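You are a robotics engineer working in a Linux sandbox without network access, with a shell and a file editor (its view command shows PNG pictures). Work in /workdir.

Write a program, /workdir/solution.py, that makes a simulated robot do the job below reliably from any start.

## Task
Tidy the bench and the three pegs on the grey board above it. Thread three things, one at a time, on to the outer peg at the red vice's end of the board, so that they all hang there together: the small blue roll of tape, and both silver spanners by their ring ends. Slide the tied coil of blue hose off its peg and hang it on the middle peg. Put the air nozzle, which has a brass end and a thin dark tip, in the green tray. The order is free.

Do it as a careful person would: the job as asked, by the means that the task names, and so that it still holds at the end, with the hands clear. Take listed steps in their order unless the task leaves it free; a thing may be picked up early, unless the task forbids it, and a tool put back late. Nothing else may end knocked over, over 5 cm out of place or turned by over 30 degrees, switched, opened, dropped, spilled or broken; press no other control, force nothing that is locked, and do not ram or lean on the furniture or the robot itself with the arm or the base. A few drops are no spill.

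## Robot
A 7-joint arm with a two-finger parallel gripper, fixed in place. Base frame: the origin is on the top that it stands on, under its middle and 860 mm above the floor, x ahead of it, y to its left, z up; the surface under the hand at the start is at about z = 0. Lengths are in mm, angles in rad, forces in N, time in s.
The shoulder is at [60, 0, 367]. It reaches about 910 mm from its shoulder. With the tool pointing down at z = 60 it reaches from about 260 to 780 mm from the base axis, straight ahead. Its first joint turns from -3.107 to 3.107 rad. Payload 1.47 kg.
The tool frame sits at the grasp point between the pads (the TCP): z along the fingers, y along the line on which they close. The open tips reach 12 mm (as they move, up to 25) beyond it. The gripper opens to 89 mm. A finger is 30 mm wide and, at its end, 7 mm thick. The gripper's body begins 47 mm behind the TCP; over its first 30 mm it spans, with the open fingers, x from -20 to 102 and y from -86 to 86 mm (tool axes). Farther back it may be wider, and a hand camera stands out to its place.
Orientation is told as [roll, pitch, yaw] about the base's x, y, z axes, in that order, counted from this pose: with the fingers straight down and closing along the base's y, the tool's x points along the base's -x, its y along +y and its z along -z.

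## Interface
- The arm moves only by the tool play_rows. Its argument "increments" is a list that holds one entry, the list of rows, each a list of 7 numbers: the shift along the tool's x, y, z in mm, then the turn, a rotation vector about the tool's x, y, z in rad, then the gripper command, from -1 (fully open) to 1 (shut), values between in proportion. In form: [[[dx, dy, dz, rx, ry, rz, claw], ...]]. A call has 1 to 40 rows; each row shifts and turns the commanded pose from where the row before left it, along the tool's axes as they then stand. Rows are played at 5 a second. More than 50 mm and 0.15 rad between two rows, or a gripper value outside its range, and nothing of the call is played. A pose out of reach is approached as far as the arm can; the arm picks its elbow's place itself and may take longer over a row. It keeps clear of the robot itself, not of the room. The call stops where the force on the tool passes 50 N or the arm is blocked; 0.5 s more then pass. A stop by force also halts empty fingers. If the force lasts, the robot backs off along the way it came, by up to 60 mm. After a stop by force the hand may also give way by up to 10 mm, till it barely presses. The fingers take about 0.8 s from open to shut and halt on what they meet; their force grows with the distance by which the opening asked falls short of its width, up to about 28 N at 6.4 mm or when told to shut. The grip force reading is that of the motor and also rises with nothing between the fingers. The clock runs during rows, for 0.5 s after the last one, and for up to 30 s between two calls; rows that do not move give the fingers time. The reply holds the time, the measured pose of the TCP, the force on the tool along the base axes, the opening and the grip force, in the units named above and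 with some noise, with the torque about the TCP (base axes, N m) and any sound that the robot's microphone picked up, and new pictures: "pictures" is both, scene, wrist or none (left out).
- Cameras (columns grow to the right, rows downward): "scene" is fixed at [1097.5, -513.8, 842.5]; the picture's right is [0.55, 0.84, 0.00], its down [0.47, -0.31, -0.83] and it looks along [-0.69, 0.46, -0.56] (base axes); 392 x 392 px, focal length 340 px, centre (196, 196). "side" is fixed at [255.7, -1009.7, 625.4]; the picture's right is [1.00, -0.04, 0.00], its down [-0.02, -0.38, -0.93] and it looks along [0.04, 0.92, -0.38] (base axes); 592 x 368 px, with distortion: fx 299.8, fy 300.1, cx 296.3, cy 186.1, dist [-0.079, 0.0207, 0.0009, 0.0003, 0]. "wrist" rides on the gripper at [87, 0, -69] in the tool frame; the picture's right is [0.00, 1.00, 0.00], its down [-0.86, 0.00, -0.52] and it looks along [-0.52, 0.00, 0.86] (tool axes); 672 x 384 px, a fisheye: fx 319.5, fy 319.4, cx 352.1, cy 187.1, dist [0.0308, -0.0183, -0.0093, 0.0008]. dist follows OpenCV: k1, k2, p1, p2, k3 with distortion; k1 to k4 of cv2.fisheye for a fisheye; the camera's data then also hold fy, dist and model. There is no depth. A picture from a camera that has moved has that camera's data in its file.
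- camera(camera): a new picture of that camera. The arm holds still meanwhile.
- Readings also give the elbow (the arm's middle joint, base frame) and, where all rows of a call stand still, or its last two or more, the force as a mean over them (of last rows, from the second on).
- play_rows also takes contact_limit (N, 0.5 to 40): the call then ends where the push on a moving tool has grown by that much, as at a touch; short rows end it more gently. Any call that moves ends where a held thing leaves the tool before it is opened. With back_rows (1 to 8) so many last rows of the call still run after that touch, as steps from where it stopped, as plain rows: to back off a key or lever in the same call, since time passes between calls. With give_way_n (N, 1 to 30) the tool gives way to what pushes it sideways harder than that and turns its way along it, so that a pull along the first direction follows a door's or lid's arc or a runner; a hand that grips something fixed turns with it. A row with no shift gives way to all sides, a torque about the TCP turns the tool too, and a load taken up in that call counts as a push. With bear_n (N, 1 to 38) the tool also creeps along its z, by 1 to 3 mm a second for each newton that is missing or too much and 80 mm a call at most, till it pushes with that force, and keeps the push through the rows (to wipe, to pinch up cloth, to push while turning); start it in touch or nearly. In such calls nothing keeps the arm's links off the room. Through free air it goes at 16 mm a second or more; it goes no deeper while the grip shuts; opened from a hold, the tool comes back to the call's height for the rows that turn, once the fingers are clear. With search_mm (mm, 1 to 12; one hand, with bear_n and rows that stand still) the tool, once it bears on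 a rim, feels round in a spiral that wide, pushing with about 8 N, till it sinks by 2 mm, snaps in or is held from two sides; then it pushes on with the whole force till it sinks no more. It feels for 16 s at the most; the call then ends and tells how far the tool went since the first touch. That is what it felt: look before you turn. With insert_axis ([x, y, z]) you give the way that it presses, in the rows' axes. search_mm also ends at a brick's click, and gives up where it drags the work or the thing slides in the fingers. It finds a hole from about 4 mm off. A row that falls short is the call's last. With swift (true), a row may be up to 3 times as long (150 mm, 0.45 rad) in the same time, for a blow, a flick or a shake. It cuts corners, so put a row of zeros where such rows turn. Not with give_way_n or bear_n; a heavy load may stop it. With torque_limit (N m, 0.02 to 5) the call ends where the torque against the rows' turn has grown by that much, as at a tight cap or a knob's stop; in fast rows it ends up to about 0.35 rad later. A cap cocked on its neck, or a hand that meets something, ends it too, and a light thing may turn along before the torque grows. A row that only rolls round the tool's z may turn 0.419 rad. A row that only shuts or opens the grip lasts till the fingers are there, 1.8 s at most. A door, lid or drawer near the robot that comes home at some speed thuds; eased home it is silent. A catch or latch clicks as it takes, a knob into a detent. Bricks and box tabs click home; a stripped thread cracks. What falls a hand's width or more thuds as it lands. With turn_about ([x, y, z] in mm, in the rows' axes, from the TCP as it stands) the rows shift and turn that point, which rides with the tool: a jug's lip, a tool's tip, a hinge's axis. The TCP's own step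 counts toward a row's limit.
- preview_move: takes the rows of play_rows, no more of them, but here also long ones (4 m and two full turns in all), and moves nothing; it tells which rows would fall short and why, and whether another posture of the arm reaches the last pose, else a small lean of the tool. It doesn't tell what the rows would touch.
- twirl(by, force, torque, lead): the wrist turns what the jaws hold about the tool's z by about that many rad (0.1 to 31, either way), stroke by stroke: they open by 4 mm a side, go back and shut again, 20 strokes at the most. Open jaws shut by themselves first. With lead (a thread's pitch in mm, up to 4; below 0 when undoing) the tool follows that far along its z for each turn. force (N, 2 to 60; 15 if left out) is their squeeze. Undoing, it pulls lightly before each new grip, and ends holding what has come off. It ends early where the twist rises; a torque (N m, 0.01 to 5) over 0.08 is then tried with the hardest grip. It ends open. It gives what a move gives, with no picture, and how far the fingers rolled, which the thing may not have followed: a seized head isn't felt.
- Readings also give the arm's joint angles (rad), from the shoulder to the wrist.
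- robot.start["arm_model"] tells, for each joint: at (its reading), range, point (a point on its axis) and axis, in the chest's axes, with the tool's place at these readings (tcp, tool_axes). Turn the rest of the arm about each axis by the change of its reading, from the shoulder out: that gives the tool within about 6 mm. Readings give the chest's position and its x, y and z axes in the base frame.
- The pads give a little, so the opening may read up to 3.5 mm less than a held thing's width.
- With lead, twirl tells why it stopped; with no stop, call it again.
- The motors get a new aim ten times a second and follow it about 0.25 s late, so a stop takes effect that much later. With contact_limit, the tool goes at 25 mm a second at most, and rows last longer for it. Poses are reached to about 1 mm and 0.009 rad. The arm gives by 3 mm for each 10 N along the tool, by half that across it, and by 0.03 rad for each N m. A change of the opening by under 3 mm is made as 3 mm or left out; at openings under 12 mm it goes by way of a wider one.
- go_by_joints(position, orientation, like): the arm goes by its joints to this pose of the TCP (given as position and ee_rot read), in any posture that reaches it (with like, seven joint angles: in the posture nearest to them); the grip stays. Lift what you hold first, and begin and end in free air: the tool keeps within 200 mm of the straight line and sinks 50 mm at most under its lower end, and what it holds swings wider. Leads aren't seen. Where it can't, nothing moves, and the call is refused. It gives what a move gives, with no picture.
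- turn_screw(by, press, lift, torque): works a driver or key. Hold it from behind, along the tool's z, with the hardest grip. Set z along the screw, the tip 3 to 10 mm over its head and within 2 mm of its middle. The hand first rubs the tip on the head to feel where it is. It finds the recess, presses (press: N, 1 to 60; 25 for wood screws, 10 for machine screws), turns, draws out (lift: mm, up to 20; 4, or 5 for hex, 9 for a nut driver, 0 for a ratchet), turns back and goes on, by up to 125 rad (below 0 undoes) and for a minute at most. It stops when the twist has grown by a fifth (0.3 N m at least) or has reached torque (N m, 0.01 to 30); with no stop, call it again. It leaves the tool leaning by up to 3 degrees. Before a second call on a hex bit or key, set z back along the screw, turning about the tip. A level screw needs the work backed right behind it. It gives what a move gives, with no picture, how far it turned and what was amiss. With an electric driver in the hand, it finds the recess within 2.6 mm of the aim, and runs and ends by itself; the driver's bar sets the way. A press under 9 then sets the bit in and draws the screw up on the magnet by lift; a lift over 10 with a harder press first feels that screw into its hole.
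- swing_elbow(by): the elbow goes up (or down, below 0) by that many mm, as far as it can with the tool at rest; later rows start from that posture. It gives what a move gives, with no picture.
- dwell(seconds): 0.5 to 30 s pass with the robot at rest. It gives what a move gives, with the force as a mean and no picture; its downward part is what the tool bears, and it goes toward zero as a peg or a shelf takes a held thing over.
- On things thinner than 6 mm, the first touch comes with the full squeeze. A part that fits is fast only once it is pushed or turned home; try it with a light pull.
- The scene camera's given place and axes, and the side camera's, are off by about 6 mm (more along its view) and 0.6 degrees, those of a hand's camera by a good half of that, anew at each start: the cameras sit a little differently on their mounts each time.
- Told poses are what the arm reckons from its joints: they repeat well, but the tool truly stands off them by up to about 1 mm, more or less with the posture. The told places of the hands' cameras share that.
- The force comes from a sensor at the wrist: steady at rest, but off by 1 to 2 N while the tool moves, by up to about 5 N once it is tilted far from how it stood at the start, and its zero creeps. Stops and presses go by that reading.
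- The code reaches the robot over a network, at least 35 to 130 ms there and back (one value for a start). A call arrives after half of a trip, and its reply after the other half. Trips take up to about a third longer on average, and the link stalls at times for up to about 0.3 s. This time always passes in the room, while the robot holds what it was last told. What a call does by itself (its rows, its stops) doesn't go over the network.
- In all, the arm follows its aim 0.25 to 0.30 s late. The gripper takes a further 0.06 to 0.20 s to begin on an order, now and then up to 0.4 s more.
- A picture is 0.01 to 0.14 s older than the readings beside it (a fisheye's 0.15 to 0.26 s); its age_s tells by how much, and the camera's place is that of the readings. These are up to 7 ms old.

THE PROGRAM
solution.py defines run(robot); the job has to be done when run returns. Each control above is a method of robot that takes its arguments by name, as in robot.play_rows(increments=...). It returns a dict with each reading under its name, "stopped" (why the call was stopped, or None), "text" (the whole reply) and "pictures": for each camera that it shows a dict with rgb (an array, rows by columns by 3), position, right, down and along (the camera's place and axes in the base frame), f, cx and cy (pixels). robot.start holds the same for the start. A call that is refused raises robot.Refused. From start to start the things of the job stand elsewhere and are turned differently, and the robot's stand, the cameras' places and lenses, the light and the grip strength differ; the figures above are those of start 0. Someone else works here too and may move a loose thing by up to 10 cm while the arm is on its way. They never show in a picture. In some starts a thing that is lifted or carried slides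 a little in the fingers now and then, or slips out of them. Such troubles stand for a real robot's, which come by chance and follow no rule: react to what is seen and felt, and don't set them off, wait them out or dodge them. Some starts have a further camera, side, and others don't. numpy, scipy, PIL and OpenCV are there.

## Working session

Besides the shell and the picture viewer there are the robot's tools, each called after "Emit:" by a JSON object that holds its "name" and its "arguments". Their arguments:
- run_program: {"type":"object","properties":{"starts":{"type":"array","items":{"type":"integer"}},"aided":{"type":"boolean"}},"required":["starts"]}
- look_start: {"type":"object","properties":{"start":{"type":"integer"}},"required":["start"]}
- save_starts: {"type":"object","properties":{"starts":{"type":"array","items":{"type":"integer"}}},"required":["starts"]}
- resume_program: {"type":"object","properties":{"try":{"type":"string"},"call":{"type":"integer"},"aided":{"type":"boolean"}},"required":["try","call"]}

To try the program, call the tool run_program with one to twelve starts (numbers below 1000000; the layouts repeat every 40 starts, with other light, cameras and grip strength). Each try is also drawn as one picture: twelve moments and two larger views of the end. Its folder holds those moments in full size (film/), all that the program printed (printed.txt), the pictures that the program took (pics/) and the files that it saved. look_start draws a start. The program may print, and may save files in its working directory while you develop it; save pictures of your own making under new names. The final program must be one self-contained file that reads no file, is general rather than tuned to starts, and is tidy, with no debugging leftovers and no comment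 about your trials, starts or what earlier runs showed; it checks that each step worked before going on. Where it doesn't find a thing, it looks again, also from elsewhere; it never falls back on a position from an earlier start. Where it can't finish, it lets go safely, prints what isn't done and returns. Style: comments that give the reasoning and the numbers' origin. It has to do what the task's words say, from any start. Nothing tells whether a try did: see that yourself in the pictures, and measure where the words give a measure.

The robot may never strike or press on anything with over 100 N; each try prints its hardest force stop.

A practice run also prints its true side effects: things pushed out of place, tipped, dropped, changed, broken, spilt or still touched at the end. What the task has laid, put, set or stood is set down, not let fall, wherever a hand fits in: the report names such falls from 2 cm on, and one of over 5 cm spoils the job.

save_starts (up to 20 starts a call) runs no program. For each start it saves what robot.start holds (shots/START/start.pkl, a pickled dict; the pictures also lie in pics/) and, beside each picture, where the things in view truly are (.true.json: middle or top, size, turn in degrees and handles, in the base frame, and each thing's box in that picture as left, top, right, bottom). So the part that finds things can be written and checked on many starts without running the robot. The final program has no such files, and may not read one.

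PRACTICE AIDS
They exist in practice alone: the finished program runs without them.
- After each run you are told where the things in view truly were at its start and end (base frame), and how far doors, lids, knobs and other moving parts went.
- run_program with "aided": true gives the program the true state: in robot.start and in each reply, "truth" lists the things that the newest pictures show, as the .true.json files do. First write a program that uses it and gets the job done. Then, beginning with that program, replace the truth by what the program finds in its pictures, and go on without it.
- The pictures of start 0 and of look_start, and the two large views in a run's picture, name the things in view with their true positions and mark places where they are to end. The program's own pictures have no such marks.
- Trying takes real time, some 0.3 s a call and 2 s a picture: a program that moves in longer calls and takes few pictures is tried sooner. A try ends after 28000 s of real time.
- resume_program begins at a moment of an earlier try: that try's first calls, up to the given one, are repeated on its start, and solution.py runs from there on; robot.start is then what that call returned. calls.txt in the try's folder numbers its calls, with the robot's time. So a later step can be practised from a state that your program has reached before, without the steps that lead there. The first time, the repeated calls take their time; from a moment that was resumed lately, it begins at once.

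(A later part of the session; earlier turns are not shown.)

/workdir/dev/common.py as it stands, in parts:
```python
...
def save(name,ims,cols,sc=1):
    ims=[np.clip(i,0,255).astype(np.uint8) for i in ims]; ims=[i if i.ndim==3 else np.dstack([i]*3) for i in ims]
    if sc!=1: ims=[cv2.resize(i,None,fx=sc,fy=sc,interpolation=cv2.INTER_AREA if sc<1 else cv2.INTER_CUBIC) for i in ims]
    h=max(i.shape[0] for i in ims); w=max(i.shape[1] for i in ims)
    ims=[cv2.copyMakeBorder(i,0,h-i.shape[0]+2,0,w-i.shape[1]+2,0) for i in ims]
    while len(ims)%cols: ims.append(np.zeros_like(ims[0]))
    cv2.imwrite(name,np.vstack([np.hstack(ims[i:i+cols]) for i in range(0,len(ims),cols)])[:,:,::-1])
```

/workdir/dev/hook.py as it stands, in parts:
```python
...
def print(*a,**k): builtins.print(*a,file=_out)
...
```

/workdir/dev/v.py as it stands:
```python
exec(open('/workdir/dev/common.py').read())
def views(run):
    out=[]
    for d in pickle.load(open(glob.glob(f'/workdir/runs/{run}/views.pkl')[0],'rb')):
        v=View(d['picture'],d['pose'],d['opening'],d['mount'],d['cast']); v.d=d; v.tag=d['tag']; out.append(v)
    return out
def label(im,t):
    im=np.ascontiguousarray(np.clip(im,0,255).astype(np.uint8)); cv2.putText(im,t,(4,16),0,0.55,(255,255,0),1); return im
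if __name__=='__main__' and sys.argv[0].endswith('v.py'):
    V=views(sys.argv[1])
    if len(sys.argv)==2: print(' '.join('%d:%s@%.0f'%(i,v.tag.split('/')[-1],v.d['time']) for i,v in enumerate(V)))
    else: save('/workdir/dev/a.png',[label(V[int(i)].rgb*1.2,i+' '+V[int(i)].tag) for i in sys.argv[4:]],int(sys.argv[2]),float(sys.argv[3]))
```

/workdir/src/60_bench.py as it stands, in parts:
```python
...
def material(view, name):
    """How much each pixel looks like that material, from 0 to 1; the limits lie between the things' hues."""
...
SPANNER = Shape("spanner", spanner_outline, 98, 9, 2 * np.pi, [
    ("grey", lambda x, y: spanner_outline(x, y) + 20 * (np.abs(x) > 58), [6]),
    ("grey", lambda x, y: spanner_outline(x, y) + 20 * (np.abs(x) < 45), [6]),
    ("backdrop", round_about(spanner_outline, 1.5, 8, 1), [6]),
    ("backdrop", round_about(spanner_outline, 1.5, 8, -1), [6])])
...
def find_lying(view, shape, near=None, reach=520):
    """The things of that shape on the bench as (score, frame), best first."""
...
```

Emit:
{"name": "run_program", "arguments": {"starts": [40,44,50,66,63,69,45,64,73,41,42,43]}}

```text
start 40: the program ran to its end; ended at 691 s after 369 calls; force stops 0; side effects: none; picture: runs/015_start40/film.png
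truly, at the start (base frame, mm): insulating tape middle [191.0, -270.0, 10.0], turned 65.0 degrees; right peg top [742.0, 78.0, 463.0], turned -45.0 degrees; spanner middle [252.0, -38.0, 4.0], turned -64.0 degrees; spanner middle [416.0, -198.0, 4.0], turned 169.0 degrees; tied hose coil middle [518.0, 306.0, 405.0], turned -45.0 degrees; middle peg top [629.0, 191.0, 463.0], turned -45.0 degrees; brass air nozzle middle [643.0, 86.0, 7.0], turned 25.0 degrees; green pass tray middle [385.0, -450.0, 15.0], turned 176.0 degrees
truly, at the end (base frame, mm): insulating tape middle [740.0, 77.0, 450.0], turned -47.0 degrees; right peg top [742.0, 78.0, 463.0], turned -45.0 degrees; spanner middle [750.0, 84.0, 380.0], turned -61.0 degrees; spanner middle [757.0, 91.0, 380.0], turned -101.0 degrees; tied hose coil middle [639.0, 201.0, 405.0], turned -45.0 degrees; middle peg top [629.0, 191.0, 463.0], turned -45.0 degrees; brass air nozzle middle [385.0, -448.0, 11.0], turned 133.0 degrees; green pass tray middle [385.0, -450.0, 15.0], turned 176.0 degrees; gauge plunger middle [488.0, 7.0, 125.0], slid to -0.0 (shut 0.0, open 40.0); throttle knob middle [350.0, 194.0, 41.0], turned to 90.0 degrees (shut -90.0, open 90.0)
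truly, parts that move: gauge plunger slides from 0 (shut) to 40 (open) mm: -0 at the start, -0 to -0 on the way, -0 at the end; hand valve lever turns from -20 (shut) to 20 (open) degrees: -20 at the start, -20 to -20 on the way, -20 at the end; vice jaw slides from 0 (shut) to 80 (open) mm: -0 at the start, -0 to -0 on the way, -0 at the end; vice screw bar turns from 0 (shut) to 200 (open) degrees: -0 at the start, -0 to -0 on the way, -0 at the end; red air valve lever turns from 90 (shut) to 0 (open) degrees: 0 at the start, 0 to 0 on the way, 0 at the end; test cylinder rod slides from 0 (shut) to 60 (open) mm: 0 at the start, 0 to 0 on the way, 0 at the end; throttle knob turns from -90 (shut) to 90 (open) degrees: 90 at the start, 90 to 90 on the way, 90 at the end; blue release sleeve slides from 0 (shut) to 5 (open) mm: -0 at the start, -0 to -0 on the way, -0 at the end
 300.4   ! take(nozzle ) Failed('stopped in row 17: the held thing left the tool; the commanded pose is now the measured one')
 691.5  END views 56 cpu 78

start 44: the program ran to its end; ended at 609 s after 328 calls; force stops 0; side effects: none; picture: runs/015_start44/film.png
truly, at the start (base frame, mm): insulating tape middle [287.0, -250.0, 10.0], turned 135.0 degrees; right peg top [742.0, 78.0, 463.0], turned -45.0 degrees; spanner middle [232.0, -90.0, 4.0], turned -10.0 degrees; spanner middle [426.0, -153.0, 4.0], turned 88.0 degrees; tied hose coil middle [518.0, 306.0, 405.0], turned -45.0 degrees; middle peg top [629.0, 191.0, 463.0], turned -45.0 degrees; brass air nozzle middle [681.0, -203.0, 7.0], turned 24.0 degrees; green pass tray middle [255.0, -391.0, 15.0], turned 17.0 degrees
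truly, at the end (base frame, mm): insulating tape middle [738.0, 74.0, 446.0], turned 134.0 degrees; right peg top [742.0, 78.0, 463.0], turned -45.0 degrees; spanner middle [749.0, 84.0, 380.0], turned -99.0 degrees; spanner middle [758.0, 92.0, 380.0], turned -101.0 degrees; tied hose coil middle [639.0, 199.0, 405.0], turned -45.0 degrees; middle peg top [629.0, 191.0, 463.0], turned -45.0 degrees; brass air nozzle middle [255.0, -392.0, 11.0], turned -22.0 degrees; green pass tray middle [256.0, -391.0, 15.0], turned 17.0 degrees; gauge plunger middle [488.0, 7.0, 125.0], slid to -0.0 (shut 0.0, open 40.0); throttle knob middle [350.0, 195.0, 41.0], turned to 90.0 degrees (shut -90.0, open 90.0)
truly, parts that move: gauge plunger slides from 0 (shut) to 40 (open) mm: -0 at the start, -0 to -0 on the way, -0 at the end; hand valve lever turns from -20 (shut) to 20 (open) degrees: -20 at the start, -20 to -20 on the way, -20 at the end; throttle knob turns from -90 (shut) to 90 (open) degrees: 90 at the start, 90 to 90 on the way, 90 at the end; vice jaw slides from 0 (shut) to 80 (open) mm: -0 at the start, -0 to -0 on the way, -0 at the end; red air valve lever turns from 90 (shut) to 0 (open) degrees: 0 at the start, 0 to 0 on the way, 0 at the end; test cylinder rod slides from 0 (shut) to 60 (open) mm: 0 at the start, 0 to 0 on the way, 0 at the end; blue release sleeve slides from 0 (shut) to 5 (open) mm: -0 at the start, -0 to -0 on the way, -0 at the end; vice screw bar turns from 0 (shut) to 200 (open) degrees: -0 at the start, -0 to -0 on the way, -0 at the end
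 278.4   ! take(spanner ) Failed('the fingers stand 0 mm apart, so they have not got the spanner')
 608.6  END views 49 cpu 58

start 50: the program ran to its end; ended at 862 s after 413 calls; force stops 0; side effects: none; picture: runs/015_start50/film.png
truly, at the start (base frame, mm): insulating tape middle [408.0, -64.0, 10.0], turned -144.0 degrees; right peg top [520.0, 580.0, 463.0], turned 0.0 degrees; spanner middle [274.0, 65.0, 4.0], turned 145.0 degrees; spanner middle [568.0, 79.0, 4.0], turned -33.0 degrees; tied hose coil middle [200.0, 582.0, 405.0], turned 0.0 degrees; middle peg top [360.0, 580.0, 463.0], turned 0.0 degrees; brass air nozzle middle [451.0, 435.0, 7.0], turned 96.0 degrees; green pass tray middle [674.0, -81.0, 15.0], turned 35.0 degrees
truly, at the end (base frame, mm): insulating tape middle [520.0, 572.0, 446.0], turned -1.0 degrees; right peg top [520.0, 580.0, 463.0], turned 0.0 degrees; spanner middle [521.0, 602.0, 380.0], turned -65.0 degrees; spanner middle [521.0, 588.0, 380.0], turned -54.0 degrees; tied hose coil middle [361.0, 587.0, 405.0], turned 0.0 degrees; middle peg top [360.0, 580.0, 463.0], turned 0.0 degrees; brass air nozzle middle [451.0, 435.0, 7.0], turned 96.0 degrees; green pass tray middle [674.0, -81.0, 15.0], turned 35.0 degrees; gauge plunger middle [390.0, 350.0, 125.0], slid to -0.0 (shut 0.0, open 40.0); throttle knob middle [160.0, 385.0, 41.0], turned to 90.0 degrees (shut -90.0, open 90.0)
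truly, parts that move: red air valve lever turns from 90 (shut) to 0 (open) degrees: 0 at the start, 0 to 0 on the way, 0 at the end; gauge plunger slides from 0 (shut) to 40 (open) mm: -0 at the start, -0 to -0 on the way, -0 at the end; hand valve lever turns from -20 (shut) to 20 (open) degrees: -20 at the start, -20 to -20 on the way, -20 at the end; vice jaw slides from 0 (shut) to 80 (open) mm: -0 at the start, -0 to -0 on the way, -0 at the end; test cylinder rod slides from 0 (shut) to 60 (open) mm: 0 at the start, 0 to 0 on the way, 0 at the end; throttle knob turns from -90 (shut) to 90 (open) degrees: 90 at the start, 90 to 90 on the way, 90 at the end; blue release sleeve slides from 0 (shut) to 5 (open) mm: -0 at the start, -0 to -0 on the way, -0 at the end; vice screw bar turns from 0 (shut) to 200 (open) degrees: -0 at the start, -0 to -0 on the way, -0 at the end
ol changed by as much as was asked; the commanded pose now lies on the row's line, as far along as 
 745.2   ! take(nozzle ) Failed("stopped in row 21: the force on the tool changed by as much as was asked; the commanded pose now lies on the row's line, as far along as 
 775.6   ! take(nozzle ) Failed('the fingers came down on something beside the nozzle')
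 815.3   ! take(nozzle ) Failed("stopped in row 16: the force on the tool changed by as much as was asked; the commanded pose now lies on the row's line, as far along as 
 840.5   ! take(nozzle ) Failed("stopped in row 21: the force on the tool changed by as much as was asked; the commanded pose now lies on the row's line, as far along as 
Not done: the nozzle in the tray (stopped in row 21: the force on the tool changed by as much as was asked; the commanded pose now lies on the row's line, as far along as
 861.5  END views 54 cpu 107

start 66: the program ran to its end; ended at 642 s after 396 calls; force stops 0; side effects: none; picture: runs/015_start66/film.png
truly, at the start (base frame, mm): insulating tape middle [211.0, -93.0, 10.0], turned -162.0 degrees; right peg top [742.0, 78.0, 463.0], turned -45.0 degrees; spanner middle [250.0, -23.0, 4.0], turned -45.0 degrees; spanner middle [429.0, -143.0, 4.0], turned 121.0 degrees; tied hose coil middle [518.0, 306.0, 405.0], turned -45.0 degrees; middle peg top [629.0, 191.0, 463.0], turned -45.0 degrees; brass air nozzle middle [355.0, -180.0, 7.0], turned -62.0 degrees; green pass tray middle [133.0, -206.0, 15.0], turned -7.0 degrees
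truly, at the end (base frame, mm): insulating tape middle [737.0, 73.0, 449.0], turned 135.0 degrees; right peg top [742.0, 78.0, 463.0], turned -45.0 degrees; spanner middle [747.0, 82.0, 380.0], turned -8.0 degrees; spanner middle [760.0, 95.0, 380.0], turned 9.0 degrees; tied hose coil middle [638.0, 198.0, 405.0], turned -45.0 degrees; middle peg top [629.0, 191.0, 463.0], turned -45.0 degrees; brass air nozzle middle [138.0, -205.0, 11.0], turned 131.0 degrees; green pass tray middle [133.0, -207.0, 15.0], turned -7.0 degrees; gauge plunger middle [488.0, 7.0, 125.0], slid to -0.0 (shut 0.0, open 40.0); throttle knob middle [350.0, 195.0, 41.0], turned to 90.0 degrees (shut -90.0, open 90.0); test cylinder rod middle [392.0, 259.0, 40.0], slid to 0.0 (shut 0.0, open 60.0)
truly, parts that move: red air valve lever turns from 90 (shut) to 0 (open) degrees: 0 at the start, 0 to 0 on the way, 0 at the end; gauge plunger slides from 0 (shut) to 40 (open) mm: -0 at the start, -0 to -0 on the way, -0 at the end; hand valve lever turns from -20 (shut) to 20 (open) degrees: -20 at the start, -20 to -20 on the way, -20 at the end; test cylinder rod slides from 0 (shut) to 60 (open) mm: 0 at the start, 0 to 0 on the way, 0 at the end; throttle knob turns from -90 (shut) to 90 (open) degrees: 90 at the start, 90 to 90 on the way, 90 at the end; vice jaw slides from 0 (shut) to 80 (open) mm: -0 at the start, -0 to -0 on the way, -0 at the end; blue release sleeve slides from 0 (shut) to 5 (open) mm: -0 at the start, -0 to -0 on the way, -0 at the end
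  46.2  ! find_board() Failed('the coil is not to be seen')
 641.7  END views 57 cpu 60

start 63: the program ran to its end; ended at 1117 s after 582 calls; force stops 0; side effects: spanner on the floor; picture: runs/015_start63/film.png
truly, at the start (base frame, mm): insulating tape middle [396.0, -53.0, 10.0], turned -20.0 degrees; right peg top [570.0, 580.0, 463.0], turned 0.0 degrees; spanner middle [268.0, -9.0, 4.0], turned 78.0 degrees; spanner middle [556.0, 30.0, 4.0], turned 98.0 degrees; tied hose coil middle [250.0, 582.0, 405.0], turned 0.0 degrees; middle peg top [410.0, 580.0, 463.0], turned 0.0 degrees; brass air nozzle middle [607.0, 435.0, 7.0], turned 128.0 degrees; green pass tray middle [786.0, -82.0, 15.0], turned -38.0 degrees
truly, at the end (base frame, mm): insulating tape middle [570.0, 586.0, 449.0], turned -4.0 degrees; right peg top [570.0, 580.0, 463.0], turned 0.0 degrees; spanner middle [380.0, 533.0, -856.0], turned -102.0 degrees; spanner middle [571.0, 599.0, 380.0], turned 17.0 degrees; tied hose coil middle [411.0, 592.0, 405.0], turned 0.0 degrees; middle peg top [410.0, 580.0, 463.0], turned 0.0 degrees; brass air nozzle middle [784.0, -81.0, 11.0], turned 94.0 degrees; green pass tray middle [777.0, -83.0, 15.0], turned -38.0 degrees; pliers middle [-149.0, -125.0, 8.0], turned 0.0 degrees; parts scale tare button middle [-395.0, -96.0, 19.0], slid to -0.0 (shut 0.0, open 2.0)
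truly, parts that move: red air valve lever turns from 90 (shut) to 0 (open) degrees: 0 at the start, 0 to 0 on the way, 0 at the end; gauge plunger slides from 0 (shut) to 40 (open) mm: -0 at the start, -0 to -0 on the way, -0 at the end; hand valve lever turns from -20 (shut) to 20 (open) degrees: -20 at the start, -20 to -20 on the way, -20 at the end; vice jaw slides from 0 (shut) to 80 (open) mm: -0 at the start, -0 to -0 on the way, -0 at the end; vice screw bar turns from 0 (shut) to 200 (open) degrees: -0 at the start, -0 to -0 on the way, -0 at the end; test cylinder rod slides from 0 (shut) to 60 (open) mm: 0 at the start, 0 to 0 on the way, 0 at the end; throttle knob turns from -90 (shut) to 90 (open) degrees: 90 at the start, 90 to 90 on the way, 90 at the end; clip feeder speed dial turns from -120 (shut) to 120 (open) degrees: 0 at the start, 0 to 0 on the way, 0 at the end
 382.5    ! begin() Failed('the held thing left the tool; the commanded pose is now the measured one')
 689.8   ! take(spanner ) Missing('no spanner is to be seen on the bench')
 689.8  ! hang(spanner 2) Missing('no spanner is to be seen on the bench')
1117.4   ! take(spanner ) Missing('no spanner is to be seen on the bench')
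1117.4  ! hang(spanner 2) Missing('no spanner is to be seen on the bench')
Not done: both spanners on the peg (no spanner is to be seen on the bench)
1117.4  END views 107 cpu 289

start 69: the program ran to its end; ended at 696 s after 371 calls; force stops 0; side effects: none; picture: runs/015_start69/film.png
truly, at the start (base frame, mm): insulating tape middle [338.0, -63.0, 10.0], turned -148.0 degrees; right peg top [570.0, 580.0, 463.0], turned 0.0 degrees; spanner middle [325.0, 76.0, 4.0], turned -121.0 degrees; spanner middle [512.0, 164.0, 4.0], turned 155.0 degrees; tied hose coil middle [250.0, 582.0, 405.0], turned 0.0 degrees; middle peg top [410.0, 580.0, 463.0], turned 0.0 degrees; brass air nozzle middle [811.0, 301.0, 7.0], turned -33.0 degrees; green pass tray middle [602.0, -56.0, 15.0], turned 27.0 degrees
truly, at the end (base frame, mm): insulating tape middle [569.0, 572.0, 450.0], turned 179.0 degrees; right peg top [570.0, 580.0, 463.0], turned 0.0 degrees; spanner middle [571.0, 584.0, 380.0], turned -27.0 degrees; spanner middle [570.0, 604.0, 380.0], turned -70.0 degrees; tied hose coil middle [409.0, 591.0, 405.0], turned 0.0 degrees; middle peg top [410.0, 580.0, 463.0], turned 0.0 degrees; brass air nozzle middle [606.0, -54.0, 11.0], turned -18.0 degrees; green pass tray middle [603.0, -56.0, 15.0], turned 27.0 degrees; gauge plunger middle [440.0, 350.0, 125.0], slid to -0.0 (shut 0.0, open 40.0); throttle knob middle [210.0, 385.0, 41.0], turned to 90.0 degrees (shut -90.0, open 90.0)
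truly, parts that move: gauge plunger slides from 0 (shut) to 40 (open) mm: -0 at the start, -0 to -0 on the way, -0 at the end; hand valve lever turns from -20 (shut) to 20 (open) degrees: -20 at the start, -20 to -20 on the way, -20 at the end; vice jaw slides from 0 (shut) to 80 (open) mm: -0 at the start, -0 to -0 on the way, -0 at the end; red air valve lever turns from 90 (shut) to 0 (open) degrees: 0 at the start, 0 to 0 on the way, 0 at the end; test cylinder rod slides from 0 (shut) to 60 (open) mm: 0 at the start, 0 to 0 on the way, 0 at the end; throttle knob turns from -90 (shut) to 90 (open) degrees: 90 at the start, 90 to 90 on the way, 90 at the end; blue release sleeve slides from 0 (shut) to 5 (open) mm: -0 at the start, -0 to -0 on the way, -0 at the end; vice screw bar turns from 0 (shut) to 200 (open) degrees: -0 at the start, -0 to -0 on the way, -0 at the end
 321.5   ! take(spanner ) Failed('stopped in row 15: the held thing left the tool; the commanded pose is now the measured one')
 476.3   ! thread(39.50) Failed('the spanner has slipped out of the fingers')
 560.3   ! take(tape ) Failed('stopped in row 14: the held thing left the tool; the commanded pose is now the measured one')
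 695.6  END views 62 cpu 94

start 45: the program ran to its end; ended at 5015 s after 2875 calls; force stops 0; side effects: none; picture: runs/015_start45/film.png
truly, at the start (base frame, mm): insulating tape middle [411.0, -124.0, 10.0], turned 99.0 degrees; right peg top [570.0, 580.0, 463.0], turned 0.0 degrees; spanner middle [252.0, 68.0, 4.0], turned 62.0 degrees; spanner middle [546.0, 49.0, 4.0], turned -156.0 degrees; tied hose coil middle [250.0, 582.0, 405.0], turned 0.0 degrees; middle peg top [410.0, 580.0, 463.0], turned 0.0 degrees; brass air nozzle middle [779.0, 304.0, 7.0], turned 45.0 degrees; green pass tray middle [736.0, -51.0, 15.0], turned -112.0 degrees
truly, at the end (base frame, mm): insulating tape middle [570.0, 585.0, 446.0], turned 179.0 degrees; right peg top [570.0, 580.0, 463.0], turned 0.0 degrees; spanner middle [571.0, 604.0, 380.0], turned -66.0 degrees; spanner middle [546.0, 49.0, 4.0], turned -156.0 degrees; tied hose coil middle [411.0, 604.0, 405.0], turned -6.0 degrees; middle peg top [410.0, 580.0, 463.0], turned 0.0 degrees; brass air nozzle middle [740.0, -46.0, 11.0], turned -69.0 degrees; green pass tray middle [736.0, -51.0, 15.0], turned -112.0 degrees; gauge plunger middle [440.0, 350.0, 125.0], slid to -0.0 (shut 0.0, open 40.0); steel setting disc middle [350.0, 177.0, 5.0], turned 0.0 degrees; blue rag middle [794.0, 199.0, 3.0], its own corners [[745.0, 140.0, 1.0], [750.0, 139.0, 3.0], [751.0, 141.0, 5.0], [746.0, 144.0, 6.0]], 27% lying open
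truly, parts that move: gauge plunger slides from 0 (shut) to 40 (open) mm: -0 at the start, -0 to -0 on the way, -0 at the end; hand valve lever turns from -20 (shut) to 20 (open) degrees: -20 at the start, -20 to -20 on the way, -20 at the end; vice jaw slides from 0 (shut) to 80 (open) mm: -0 at the start, -0 to -0 on the way, -0 at the end; vice screw bar turns from 0 (shut) to 200 (open) degrees: -0 at the start, -0 to -0 on the way, -0 at the end; throttle knob turns from -90 (shut) to 90 (open) degrees: 90 at the start, 90 to 90 on the way, 90 at the end; red air valve lever turns from 90 (shut) to 0 (open) degrees: 0 at the start, 0 to 0 on the way, 0 at the end; test cylinder rod slides from 0 (shut) to 60 (open) mm: 0 at the start, 0 to 0 on the way, 0 at the end; blue release sleeve slides from 0 (shut) to 5 (open) mm: -0 at the start, -0 to -0 on the way, -0 at the end
r ) Failed('the spanner was never where it had been seen')
1994.0   ! take(spanner ) Failed('the spanner was never where it had been seen')
2459.5   ! take(spanner ) Failed('the spanner was never where it had been seen')
2868.5   ! take(spanner ) Failed('the spanner was never where it had been seen')
3296.7   ! take(spanner ) Failed('the spanner was never where it had been seen')
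3599.8   ! take(spanner ) Failed('the spanner was never where it had been seen')
3972.9   ! take(spanner ) Failed('the spanner was never where it had been seen')
4358.9   ! take(spanner ) Failed('the spanner was never where it had been seen')
4724.9   ! take(spanner ) Failed('the spanner was never where it had been seen')
5013.3   ! take(spanner ) Failed('the spanner was never where it had been seen')
Not done: both spanners on the peg (the spanner was never where it had been seen)
5015.4  END views 482 cpu 1558

start 64: the program ran to its end; ended at 789 s after 424 calls; force stops 0; side effects: none; picture: runs/015_start64/film.png
truly, at the start (base frame, mm): insulating tape middle [196.0, -340.0, 10.0], turned -137.0 degrees; right peg top [742.0, 78.0, 463.0], turned -45.0 degrees; spanner middle [186.0, -125.0, 4.0], turned 32.0 degrees; spanner middle [437.0, -199.0, 4.0], turned -90.0 degrees; tied hose coil middle [518.0, 306.0, 405.0], turned -45.0 degrees; middle peg top [629.0, 191.0, 463.0], turned -45.0 degrees; brass air nozzle middle [771.0, -105.0, 7.0], turned 34.0 degrees; green pass tray middle [424.0, -459.0, 15.0], turned -3.0 degrees
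truly, at the end (base frame, mm): insulating tape middle [739.0, 74.0, 450.0], turned -44.0 degrees; right peg top [742.0, 78.0, 463.0], turned -45.0 degrees; spanner middle [748.0, 83.0, 380.0], turned -26.0 degrees; spanner middle [758.0, 93.0, 380.0], turned -102.0 degrees; tied hose coil middle [640.0, 203.0, 405.0], turned -49.0 degrees; middle peg top [629.0, 191.0, 463.0], turned -45.0 degrees; brass air nozzle middle [426.0, -459.0, 11.0], turned 32.0 degrees; green pass tray middle [424.0, -459.0, 15.0], turned -4.0 degrees; gauge plunger middle [488.0, 7.0, 125.0], slid to -0.0 (shut 0.0, open 40.0); throttle knob middle [350.0, 195.0, 41.0], turned to 90.0 degrees (shut -90.0, open 90.0); test cylinder rod middle [392.0, 259.0, 40.0], slid to 0.0 (shut 0.0, open 60.0)
truly, parts that move: gauge plunger slides from 0 (shut) to 40 (open) mm: -0 at the start, -0 to -0 on the way, -0 at the end; hand valve lever turns from -20 (shut) to 20 (open) degrees: -20 at the start, -20 to -20 on the way, -20 at the end; vice jaw slides from 0 (shut) to 80 (open) mm: -0 at the start, -0 to -0 on the way, 0 at the end; vice screw bar turns from 0 (shut) to 200 (open) degrees: -0 at the start, -0 to -0 on the way, 0 at the end; red air valve lever turns from 90 (shut) to 0 (open) degrees: 0 at the start, 0 to 0 on the way, 0 at the end; test cylinder rod slides from 0 (shut) to 60 (open) mm: 0 at the start, 0 to 0 on the way, 0 at the end; throttle knob turns from -90 (shut) to 90 (open) degrees: 90 at the start, 90 to 90 on the way, 90 at the end
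 225.8   ! take(nozzle ) Failed('the fingers stand 0 mm apart, so they have not got the nozzle')
 270.3   ! take(nozzle ) Failed('the fingers came down on something beside the nozzle')
 369.1   ! take(nozzle ) Failed('stopped in row 4: the held thing left the tool; the commanded pose is now the measured one')
 788.8  END views 61 cpu 85

start 73: the program ran to its end; ended at 677 s after 375 calls; force stops 0; side effects: none; picture: runs/015_start73/film.png
truly, at the start (base frame, mm): insulating tape middle [375.0, -12.0, 10.0], turned 134.0 degrees; right peg top [470.0, 580.0, 463.0], turned 0.0 degrees; spanner middle [267.0, 57.0, 4.0], turned -98.0 degrees; spanner middle [561.0, 165.0, 4.0], turned 46.0 degrees; tied hose coil middle [150.0, 582.0, 405.0], turned 0.0 degrees; middle peg top [310.0, 580.0, 463.0], turned 0.0 degrees; brass air nozzle middle [512.0, 351.0, 7.0], turned -14.0 degrees; green pass tray middle [572.0, -30.0, 15.0], turned -26.0 degrees
truly, at the end (base frame, mm): insulating tape middle [471.0, 573.0, 446.0], turned -178.0 degrees; right peg top [470.0, 580.0, 463.0], turned 0.0 degrees; spanner middle [471.0, 589.0, 380.0], turned -63.0 degrees; spanner middle [471.0, 601.0, 380.0], turned -28.0 degrees; tied hose coil middle [309.0, 591.0, 405.0], turned 0.0 degrees; middle peg top [310.0, 580.0, 463.0], turned 0.0 degrees; brass air nozzle middle [577.0, -36.0, 11.0], turned -69.0 degrees; green pass tray middle [572.0, -30.0, 15.0], turned -26.0 degrees; gauge plunger middle [340.0, 350.0, 125.0], slid to -0.0 (shut 0.0, open 40.0); throttle knob middle [110.0, 385.0, 41.0], turned to 90.0 degrees (shut -90.0, open 90.0); steel setting disc middle [292.0, 250.0, 5.0], turned 0.0 degrees
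truly, parts that move: gauge plunger slides from 0 (shut) to 40 (open) mm: -0 at the start, -0 to -0 on the way, -0 at the end; hand valve lever turns from -20 (shut) to 20 (open) degrees: -20 at the start, -20 to -20 on the way, -20 at the end; throttle knob turns from -90 (shut) to 90 (open) degrees: 90 at the start, 90 to 90 on the way, 90 at the end; vice jaw slides from 0 (shut) to 80 (open) mm: -0 at the start, -0 to -0 on the way, -0 at the end; red air valve lever turns from 90 (shut) to 0 (open) degrees: 0 at the start, 0 to 0 on the way, 0 at the end; test cylinder rod slides from 0 (shut) to 60 (open) mm: 0 at the start, 0 to 0 on the way, 0 at the end; vice screw bar turns from 0 (shut) to 200 (open) degrees: -0 at the start, -0 to -0 on the way, -0 at the end
 374.5   ! take(spanner ) Failed('the fingers stand 0 mm apart, so they have not got the spanner')
 530.2   ! take(tape ) Failed('stopped in row 5: the held thing left the tool; the commanded pose is now the measured one')
 677.3  END views 53 cpu 63

start 41: the program ran to its end; ended at 590 s after 326 calls; force stops 0; side effects: none; picture: runs/015_start41/film.png
truly, at the start (base frame, mm): insulating tape middle [304.0, -59.0, 10.0], turned -80.0 degrees; right peg top [420.0, 580.0, 463.0], turned 0.0 degrees; spanner middle [247.0, 101.0, 4.0], turned 133.0 degrees; spanner middle [390.0, 172.0, 4.0], turned 109.0 degrees; tied hose coil middle [100.0, 582.0, 405.0], turned 0.0 degrees; middle peg top [260.0, 580.0, 463.0], turned 0.0 degrees; brass air nozzle middle [465.0, 433.0, 7.0], turned 73.0 degrees; green pass tray middle [538.0, -32.0, 15.0], turned 71.0 degrees
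truly, at the end (base frame, mm): insulating tape middle [419.0, 571.0, 446.0], turned -2.0 degrees; right peg top [420.0, 580.0, 463.0], turned 0.0 degrees; spanner middle [421.0, 598.0, 380.0], turned -53.0 degrees; spanner middle [421.0, 586.0, 380.0], turned -54.0 degrees; tied hose coil middle [260.0, 589.0, 405.0], turned 0.0 degrees; middle peg top [260.0, 580.0, 463.0], turned 0.0 degrees; brass air nozzle middle [540.0, -35.0, 11.0], turned 26.0 degrees; green pass tray middle [538.0, -32.0, 15.0], turned 71.0 degrees; gauge plunger middle [290.0, 350.0, 125.0], slid to -0.0 (shut 0.0, open 40.0); vice jaw middle [710.0, 470.0, 70.0], slid to -0.0 (shut 0.0, open 80.0); vice screw bar middle [785.0, 470.0, 46.0], turned to -0.0 degrees (shut 0.0, open 200.0)
truly, parts that move: gauge plunger slides from 0 (shut) to 40 (open) mm: -0 at the start, -0 to -0 on the way, -0 at the end; hand valve lever turns from -20 (shut) to 20 (open) degrees: -20 at the start, -20 to -20 on the way, -20 at the end; vice jaw slides from 0 (shut) to 80 (open) mm: -0 at the start, -0 to -0 on the way, -0 at the end; vice screw bar turns from 0 (shut) to 200 (open) degrees: -0 at the start, -0 to -0 on the way, -0 at the end; red air valve lever turns from 90 (shut) to 0 (open) degrees: 0 at the start, 0 to 0 on the way, 0 at the end; test cylinder rod slides from 0 (shut) to 60 (open) mm: 0 at the start, 0 to 0 on the way, 0 at the end; throttle knob turns from -90 (shut) to 90 (open) degrees: 90 at the start, 90 to 90 on the way, 90 at the end
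 459.1   ! take(tape ) Failed('the fingers came down on something beside the tape')
 590.0  END views 52 cpu 53

start 42: the program ran to its end; ended at 820 s after 437 calls; force stops 0; side effects: none; picture: runs/015_start42/film.png
truly, at the start (base frame, mm): insulating tape middle [317.0, -81.0, 10.0], turned 128.0 degrees; right peg top [470.0, 580.0, 463.0], turned 0.0 degrees; spanner middle [226.0, 86.0, 4.0], turned 175.0 degrees; spanner middle [470.0, 207.0, 4.0], turned -116.0 degrees; tied hose coil middle [150.0, 582.0, 405.0], turned 0.0 degrees; middle peg top [310.0, 580.0, 463.0], turned 0.0 degrees; brass air nozzle middle [497.0, 472.0, 7.0], turned 47.0 degrees; green pass tray middle [503.0, -37.0, 15.0], turned -24.0 degrees
truly, at the end (base frame, mm): insulating tape middle [470.0, 571.0, 446.0], turned -179.0 degrees; right peg top [470.0, 580.0, 463.0], turned 0.0 degrees; spanner middle [470.0, 589.0, 380.0], turned -83.0 degrees; spanner middle [469.0, 600.0, 380.0], turned -123.0 degrees; tied hose coil middle [311.0, 593.0, 405.0], turned -2.0 degrees; middle peg top [310.0, 580.0, 463.0], turned 0.0 degrees; brass air nozzle middle [499.0, -37.0, 11.0], turned 109.0 degrees; green pass tray middle [503.0, -36.0, 15.0], turned -24.0 degrees; gauge plunger middle [340.0, 350.0, 125.0], slid to -0.0 (shut 0.0, open 40.0); throttle knob middle [110.0, 385.0, 41.0], turned to 90.0 degrees (shut -90.0, open 90.0); test cylinder rod middle [94.0, 460.0, 40.0], slid to 0.0 (shut 0.0, open 60.0)
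truly, parts that move: gauge plunger slides from 0 (shut) to 40 (open) mm: -0 at the start, -0 to -0 on the way, -0 at the end; hand valve lever turns from -20 (shut) to 20 (open) degrees: -20 at the start, -20 to -20 on the way, -20 at the end; vice jaw slides from 0 (shut) to 80 (open) mm: -0 at the start, -0 to -0 on the way, -0 at the end; vice screw bar turns from 0 (shut) to 200 (open) degrees: -0 at the start, -0 to -0 on the way, -0 at the end; red air valve lever turns from 90 (shut) to 0 (open) degrees: 0 at the start, 0 to 0 on the way, 0 at the end; test cylinder rod slides from 0 (shut) to 60 (open) mm: 0 at the start, 0 to 0 on the way, 0 at the end; throttle knob turns from -90 (shut) to 90 (open) degrees: 90 at the start, 90 to 90 on the way, 90 at the end; blue release sleeve slides from 0 (shut) to 5 (open) mm: -0 at the start, -0 to -0 on the way, -0 at the end
 189.3   ! take(nozzle ) Failed('stopped in row 7: the held thing left the tool; the commanded pose is now the measured one')
 239.0   ! take(nozzle ) Failed('stopped in row 9: the held thing left the tool; the commanded pose is now the measured one')
 388.2   ! thread(52.50) Failed("the spanner's ring is not to be seen in the hand")
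 399.0   ! lay_aside() Failed('stopped in row 3: the held thing left the tool; the commanded pose is now the measured one')
 476.0   ! take(spanner ) Failed('stopped in row 4: the held thing left the tool; the commanded pose is now the measured one')
 820.4  END views 63 cpu 84

start 43: the program ran to its end; ended at 540 s after 306 calls; force stops 0; side effects: none; picture: runs/015_start43/film.png
truly, at the start (base frame, mm): insulating tape middle [224.0, -285.0, 10.0], turned 10.0 degrees; right peg top [742.0, 78.0, 463.0], turned -45.0 degrees; spanner middle [279.0, -51.0, 4.0], turned 119.0 degrees; spanner middle [488.0, -208.0, 4.0], turned 163.0 degrees; tied hose coil middle [518.0, 306.0, 405.0], turned -45.0 degrees; middle peg top [629.0, 191.0, 463.0], turned -45.0 degrees; brass air nozzle middle [727.0, -28.0, 7.0], turned -78.0 degrees; green pass tray middle [382.0, -368.0, 15.0], turned -120.0 degrees
truly, at the end (base frame, mm): insulating tape middle [737.0, 72.0, 446.0], turned 130.0 degrees; right peg top [742.0, 78.0, 463.0], turned -45.0 degrees; spanner middle [757.0, 92.0, 380.0], turned -116.0 degrees; spanner middle [748.0, 83.0, 380.0], turned -103.0 degrees; tied hose coil middle [641.0, 201.0, 405.0], turned -45.0 degrees; middle peg top [629.0, 191.0, 463.0], turned -45.0 degrees; brass air nozzle middle [382.0, -365.0, 11.0], turned -161.0 degrees; green pass tray middle [382.0, -367.0, 15.0], turned -120.0 degrees; gauge plunger middle [488.0, 7.0, 125.0], slid to -0.0 (shut 0.0, open 40.0); throttle knob middle [350.0, 195.0, 41.0], turned to 90.0 degrees (shut -90.0, open 90.0); test cylinder rod middle [392.0, 259.0, 40.0], slid to 0.0 (shut 0.0, open 60.0)
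truly, parts that move: gauge plunger slides from 0 (shut) to 40 (open) mm: -0 at the start, -0 to -0 on the way, -0 at the end; hand valve lever turns from -20 (shut) to 20 (open) degrees: -20 at the start, -20 to -20 on the way, -20 at the end; vice jaw slides from 0 (shut) to 80 (open) mm: -0 at the start, -0 to -0 on the way, -0 at the end; vice screw bar turns from 0 (shut) to 200 (open) degrees: -0 at the start, -0 to -0 on the way, -0 at the end; red air valve lever turns from 90 (shut) to 0 (open) degrees: 0 at the start, 0 to 0 on the way, 0 at the end; test cylinder rod slides from 0 (shut) to 60 (open) mm: 0 at the start, 0 to 0 on the way, 0 at the end; throttle knob turns from -90 (shut) to 90 (open) degrees: 90 at the start, 90 to 90 on the way, 90 at the end; blue release sleeve slides from 0 (shut) to 5 (open) mm: -0 at the start, -0 to -0 on the way, -0 at the end
 540.0  END views 45 cpu 51
```

```bash
cd /workdir; echo == 45; awk '/> hang\(spanner 2/{f=1} f' runs/015_start45/log.txt | cut -c1-220 | head -24; grep -m1 " seen " runs/015_start45/log.txt | cut -c1-330; echo == 63;  awk '/> hang\(spanner 2/{f=1} f' runs/015_start63/log.txt | cut -c1-200 | head -22; echo == 74; sed -n 1,12p runs/014_start74/log.txt | cut -c1-260; echo == 66; sed -n 1,8p runs/015_start66/log.txt | cut -c1-200
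```

```text
== 45
 489.4  > hang(spanner 2)
 489.4   > take(spanner )
 501.5    begin() = Way(0.0 cr0.0 end=[564.7  60.6  26.2] z=[   0.    0. -100.] x23 n=3) 
 502.4    spot spanner [546.3  52.7   0. ]/23 -> None 
 519.2    round [546.3  52.7   0. ] {'spanner': ['0.64 [549.3  56.3   0. ]/23'], 'tape': ['0.85 [ 409.3 -119.6    0. ]/0'], 'nozzle': ['0.80 [739.7 -39.6   0. ]/110'], 'tray': ['0.82 [742.1 -46.4   0. ]/68']}
 533.0    begin() = Way(0.0 cr0.0 end=[567.6  64.2  26.2] z=[   0.    0. -100.] x23 n=3) 
 533.8    spot spanner [549.3  56.3   0. ]/23 -> None 
 549.9    round [549.3  56.3   0. ] {'spanner': ['0.60 [549.4  56.3   0. ]/23'], 'tape': ['0.85 [ 409.3 -119.6    0. ]/0'], 'nozzle': ['0.80 [739.7 -39.6   0. ]/110'], 'tray': ['0.82 [742.1 -46.4   0. ]/68']}
 562.5    begin() = Way(0.0 cr0.0 end=[567.8  64.1  26.2] z=[   0.    0. -100.] x23 n=3) 
 563.4    spot spanner [549.4  56.3   0. ]/23 -> None 
 578.4    round [549.4  56.3   0. ] {'spanner': ['0.56 [550.1  56.    0. ]/23'], 'tape': ['0.85 [ 409.3 -119.6    0. ]/0'], 'nozzle': ['0.80 [739.7 -39.6   0. ]/110'], 'tray': ['0.82 [742.1 -46.4   0. ]/68']}
 590.1    begin() = Way(0.0 cr0.0 end=[568.5  63.9  26.2] z=[   0.    0. -100.] x23 n=3) 
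 591.0    spot spanner [550.1  56.    0. ]/23 -> None 
 618.5    round [550.1  56.    0. ] {'spanner': [], 'tape': ['0.85 [ 409.3 -119.6    0. ]/0'], 'nozzle': ['0.80 [739.7 -39.6   0. ]/110'], 'tray': ['0.82 [742.1 -46.4   0. ]/68']}
 618.5    > survey( 0)
 662.2    seen {'spanner': ['0.67 [544.9  53.3   0. ]/23'], 'tape': ['0.85 [ 409.3 -119.6    0. ]/0'], 'nozzle': ['0.80 [739.7 -39.6   0. ]/110'], 'tray': ['0.82 [742.1 -46.4   0. ]/68']} vice (np.float64(25024.0), array
 670.5    begin() = Way(0.0 cr0.0 end=[563.3  61.1  26.2] z=[   0.    0. -100.] x23 n=3) 
 672.2    spot spanner [544.9  53.3   0. ]/23 -> None 
 688.7    round [544.9  53.3   0. ] {'spanner': ['0.58 [549.8  56.3   0. ]/23'], 'tape': ['0.85 [ 409.3 -119.6    0. ]/0'], 'nozzle': ['0.80 [739.7 -39.6   0. ]/110'], 'tray': ['0.82 [742.1 -46.4   0. ]/68']}
 703.3    begin() = Way(0.0 cr0.0 end=[568.2  64.1  26.2] z=[   0.    0. -100.] x23 n=3) 
 704.2    spot spanner [549.8  56.3   0. ]/23 -> None 
 721.8    round [549.8  56.3   0. ] {'spanner': ['0.55 [549.5  55.9   0. ]/23'], 'tape': ['0.85 [ 409.3 -119.6    0. ]/0'], 'nozzle': ['0.80 [739.7 -39.6   0. ]/110'], 'tray': ['0.82 [742.1 -46.4   0. ]/68']}
 733.7    begin() = Way(0.0 cr0.0 end=[567.9  63.8  26.2] z=[   0.    0. -100.] x23 n=3) 
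 734.5    spot spanner [549.5  55.9   0. ]/23 -> None 
 158.6  seen {'spanner': ['0.68 [545.3  54.    0. ]/23', '0.63 [250.6  71.4   0. ]/-120'], 'tape': ['0.83 [ 414.7 -121.2    0. ]/0'], 'nozzle': ['0.65 [776.9 309.4   0. ]/-134'], 'tray': ['0.82 [742.1 -46.4   0. ]/68']} vice (np.float64(25024.0), array([814.8, 458.7,   3. ]))
== 63
 310.2  > hang(spanner 2)
 310.2   > take(spanner )
 327.8    begin() = Way(0.6 cr0.0 end=[266.4 -28.8  26.2] z=[   0.    0. -100.] x-102 n=5) 
 328.6    spot spanner [270.7  -9.3   0. ]/-102 -> [270.2 -11.5   0. ]/-102 0.90
 341.2    spot spanner [270.2 -11.5   0. ]/-102 -> [270.5 -10.5   0. ]/-103 0.81
 350.9     stop: stopped in row 8: the force on the tool changed by as much as was aske F [-0.2  0.5  0.2] at [266.9 -29.6  24.8]
 350.9    settle([[336.1 -30.4  52.2]/-103 [266.1 -30.   52.2]/-103 [266.1 -30.   26.2]/-103] 1.50) = 0.07 
 362.1    fit_ring() = [0.69 [-20.6  -1.8  27. ]/0] 
 362.1    grip spanner True w 13.3 moved [-0.6 -1.8  0.7] [ 0. -2.  0.]
 366.0   > thread(39.50)
 382.5    ! begin() Failed('the held thing left the tool; the commanded pose is now the measured one')
 382.5   ! thread(39.50) Failed('the held thing left the tool; the commanded pose is now the measured one')
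 382.5  ! hang(spanner 2) Failed('the held thing left the tool; the commanded pose is now the measured one')
 382.5  > recover()
 409.0   round [570.2 453.9 486.9] {'spanner': [], 'tape': ['0.88 [398.3 -53.1   0. ]/0'], 'nozzle': ['0.90 [785.6 -80.8   0. ]/-86'], 'tray': ['0.84 [778.6 -80.9   0. ]/141']}
 409.0  > hang(spanner 2)
 409.0   > take(spanner )
 431.6    round [570.2 453.9 486.9] {'spanner': [], 'tape': ['0.88 [398.3 -53.1   0. ]/0'], 'nozzle': ['0.90 [785.6 -80.8   0. ]/-86'], 'tray': ['0.84 [778.6 -80.9   0. ]/141']}
 431.6    > survey( 0)
 505.2    seen {'spanner': [], 'tape': ['0.88 [398.3 -53.1   0. ]/0'], 'nozzle': ['0.90 [785.6 -80.8   0. ]/-86'], 'tray': ['0.84 [778.7 -80.8   0. ]/141']} vice (np.float64(28928.0), array([821.9, 44
 505.2    > survey( 0.38)
 565.7     SWING from [-2.0, 0.0, 2.4, 2.07, 0.0, 0.55, -0.0] to [-2.39, -0.0, 2.0, 2.07, 0.0, 0.54, -0.0] got [-2.08, 0.02, 1.7, 2.08, -0.03, 0.55, 0.02] [ 595.  -218.9  386.9]
== 74
   0.0  > find_board()
   4.8   SWING from [-0.69, -0.45, 0.17, 1.73, 0.08, 1.85, 2.63] to [-0.27, -0.98, -0.06, 2.15, -0.34, 1.22, 1.44] got [-0.5, -0.72, 0.06, 1.94, -0.12, 1.53, 2.02] [ 328.4 -150.3  612.9]
   4.8   SWING from [-0.5, -0.72, 0.06, 1.94, -0.12, 1.53, 2.02] to [-0.01, -1.45, -0.24, 2.8, -0.76, 0.65, 0.54] got [-0.5, -0.72, 0.06, 1.94, -0.12, 1.53, 2.02] [ 328.4 -150.3  612.9]
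   4.8   SWING from [-0.5, -0.72, 0.06, 1.94, -0.12, 1.53, 2.02] to [0.05, -1.47, -0.26, 2.79, -0.84, 0.69, 0.6] got [-0.5, -0.72, 0.06, 1.94, -0.12, 1.53, 2.02] [ 328.4 -150.3  612.9]
   4.8   SWING from [-0.5, -0.72, 0.06, 1.94, -0.12, 1.53, 2.02] to [-0.28, -1.03, -0.05, 2.52, -0.19, 0.91, 0.8] got [-0.5, -0.72, 0.06, 1.94, -0.12, 1.53, 2.02] [ 328.4 -150.3  612.9]
   4.8   SWING from [-0.5, -0.72, 0.06, 1.94, -0.12, 1.53, 2.02] to [0.18, -1.49, -0.29, 2.78, -0.97, 0.79, 0.69] got [-0.5, -0.72, 0.06, 1.94, -0.12, 1.53, 2.02] [ 328.4 -150.3  612.9]
  25.6   pegs [[530.9, 240.8, 468.6], [645.4, 127.9, 468.2]] 45.4 mount [-0.  0. -0.] [-0.0, -0.0, 0.0] [[1.0, 1.1], [0.5, 0.6]]
  25.6   > measure_peg(2 [ ])
  50.6    SWING from [-0.4, 0.77, 0.16, 0.98, -2.09, -1.34, 1.48] to [-0.53, 0.92, 0.33, 1.25, -1.73, -1.34, 1.0] got [-0.21, 0.59, 0.02, 1.46, -1.66, -1.02, 0.98] [688.  131.9 445. ]
  50.6   ! measure_peg(2 [ ]) Failed('the force on the tool passed its limit at 61 N (the readings are from after the stop); the commanded pose is now the measured one')
  50.6  ! find_board() Failed('the force on the tool passed its limit at 61 N (the readings are from after the stop); the commanded pose is now the measured one')
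  50.6  > find_board()
== 66
   0.0  > find_board()
   6.6   SWING from [-2.23, -0.87, 0.79, 1.42, 0.77, 2.25, 2.03] to [-1.95, -1.44, 0.43, 2.27, 0.86, 1.65, 0.44] got [-1.65, -0.97, 0.6, 1.97, 0.55, 1.63, 1.34] [ 367.  -147.8  563.2]
  46.2  ! find_board() Failed('the coil is not to be seen')
  46.2  > find_board()
  59.2   SWING from [-1.33, -0.3, -0.24, 2.62, 1.83, -1.0, -2.31] to [0.14, -1.14, -0.26, 2.5, 1.7, -1.53, -1.79] got [-0.74, -0.64, -0.25, 2.57, 1.78, -1.22, -2.1] [ -32.9 -333.3  488.6]
 108.4   pegs [[608.1, 167.2, 462.7], [719.6, 54.0, 463.5]] 44.6 mount [ 0. -0. -0.] [-0.0, -0.0, 0.0] [[0.2, 0.2], [0.2, 0.3]]
 108.4   > measure_peg(2 [ ])
 131.7    pegs [[606.1, 170.9, 459.6], [720.2, 57.8, 459.5]] 45.2 mount [-2.2 -2.8  0.7] [0.23, -0.0, 0.17] [[0.4, 0.5, 0.2, 0.4, 0.8, 0.4], [0.2, 0.5, 0.2, 0.4, 1.1, 0.4, 0.7]]
```

```bash
cd /workdir; awk '/> tidy_nozzle/{f=1} /> hang\(spanner 1/{if(f)exit} f' runs/015_start50/log.txt | cut -c1-190 | grep  "begin\|stop\|settle\|round \["| cut -c1-150; python3 dev/v.py 015_start50 | tr ' ' '\n' | sed -n 18,32p | tr '\n' ' '; echo;  python3 dev/v.py 015_start45 | tr ' ' '\n' | sed -n 28,45p | tr '\n' ' '; echo;  python3 dev/v.py 015_start66 | tr ' ' '\n' | sed -n 1,14p | tr '\n' ' '
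```

```text
 167.6    round [449.2 436.9   0. ] {'spanner': ['0.91 [275.  67.   0.]/-34', '0.90 [565.   82.6   0. ]/147'], 'tape': ['0.86 [409.2 -62.1   0. ]/0'],
 178.2    begin() = Way(3.8 cr2.4 end=[447.7 453.8  26.3] z=[   0.    0. -100.] x75 n=3) 
 188.0    stop: stopped in row 17: the force on the tool changed by as much as was ask F [0.9 0.7 0.6] at [449.5 419.8 166.3]
 188.0   ! take(nozzle ) Failed("stopped in row 17: the force on the tool changed by as much as was asked; the commanded pose now lies on the row's li
 188.0  ! tidy_nozzle() Failed("stopped in row 17: the force on the tool changed by as much as was asked; the commanded pose now lies on the row's lin
 212.8    begin() = Way(3.1 cr9.0 end=[447.5 452.8  26.3] z=[   0.    0. -100.] x-104 n=3) 
 227.6     stop: stopped in row 3: the force on the tool changed by as much as was aske F [0.6 0.  0.2] at [452.3 453.6  91.4]
 227.6    settle([[451.2 452.7  26.3]/-105] 3.21) = 68.31 
 245.8    begin() = Way(0.4 cr11.1 end=[454.7 413.9  26.3] z=[   0.    0. -100.] x-85 n=3) 
 255.3    stop: stopped in row 17: the force on the tool changed by as much as was ask F [ 0.3 -0.3  0.4] at [455.8 414.1 163.9]
 255.3   ! take(nozzle ) Failed("stopped in row 17: the force on the tool changed by as much as was asked; the commanded pose now lies on the row's li
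 255.3  ! tidy_nozzle() Failed("stopped in row 17: the force on the tool changed by as much as was asked; the commanded pose now lies on the row's lin
 280.8    begin() = Way(1.4 cr11.0 end=[455.1 414.8  26.3] z=[   0.    0. -100.] x96 n=3) 
 292.9    stop: stopped in row 24: the force on the tool changed by as much as was ask F [-0.5 -2.4  0.5] at [454.  407.4 108.7]
 292.9   ! take(nozzle ) Failed("stopped in row 24: the force on the tool changed by as much as was asked; the commanded pose now lies on the row's li
 292.9  ! tidy_nozzle() Failed("stopped in row 24: the force on the tool changed by as much as was asked; the commanded pose now lies on the row's lin
 310.7    begin() = Way(3.8 cr3.3 end=[448.  452.9  26.3] z=[   0.    0. -100.] x76 n=3) 
 320.4    stop: stopped in row 17: the force on the tool changed by as much as was ask F [ 1.2  1.2 -0.2] at [448.3 420.5 167.1]
 320.4   ! take(nozzle ) Failed("stopped in row 17: the force on the tool changed by as much as was asked; the commanded pose now lies on the row's li
 320.4  ! tidy_nozzle() Failed("stopped in row 17: the force on the tool changed by as much as was asked; the commanded pose now lies on the row's lin
 344.9    begin() = Way(1.9 cr11.5 end=[447.7 452.   29.3] z=[ -3.  26. -97.] x-84 n=3) 
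 356.3    stop: stopped in row 22: the force on the tool changed by as much as was ask F [-0.2 -1.3  0.2] at [455.1 415.2 135.6]
 356.3   ! take(nozzle ) Failed("stopped in row 22: the force on the tool changed by as much as was asked; the commanded pose now lies on the row's li
 356.3  ! tidy_nozzle() Failed("stopped in row 22: the force on the tool changed by as much as was asked; the commanded pose now lies on the row's lin
17:survey@132 18:survey@139 19:take@153 20:take@160 21:take@168 22:take@179 23:take@214 24:take@226 25:take@247 26:take@282 27:take@312 28:take@346 29:take@378 30:take@390 31:take@403 

0:find_board@1 1:find_board@16 2:find_board@21 3:find_board@30 4:find_board@33 5:find_board@40 6:find_board@46 7:find_board@48 8:find_board@53 9:find_board@74 10:find_board@89 11:find_board@95 12:find_board@98 13:find_board@102 
```

```bash
cd /workdir; cat > dev/t2.py <<'E'
exec(open('/workdir/dev/v.py').read())
A=views('015_start45'); B=views('015_start66'); C=views('015_start50')
k=[i for i,v in enumerate(A) if abs(v.d['time']-502.4)<1][0]; v=A[k]; print(k,v.d['cast'],[x.d['cast'] for x in (B[0],C[0])])
ims=[label(v.rgb,'45:%d'%k),np.dstack([material(v,'grey'),material(v,'backdrop'),0*v.light])*255,label(C[22].rgb,'50:22')]+[label(B[i].rgb,'66:%d'%i) for i in (0,1,2,3,7,8)]
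print(find_lying(v,SPANNER,np.array([546,52,0]),130))
save('/workdir/dev/a.png',ims,3,0.8)
E
python3 dev/t2.py
```

```text
bash:  5450 Killed                     python3 dev/t2.py
```

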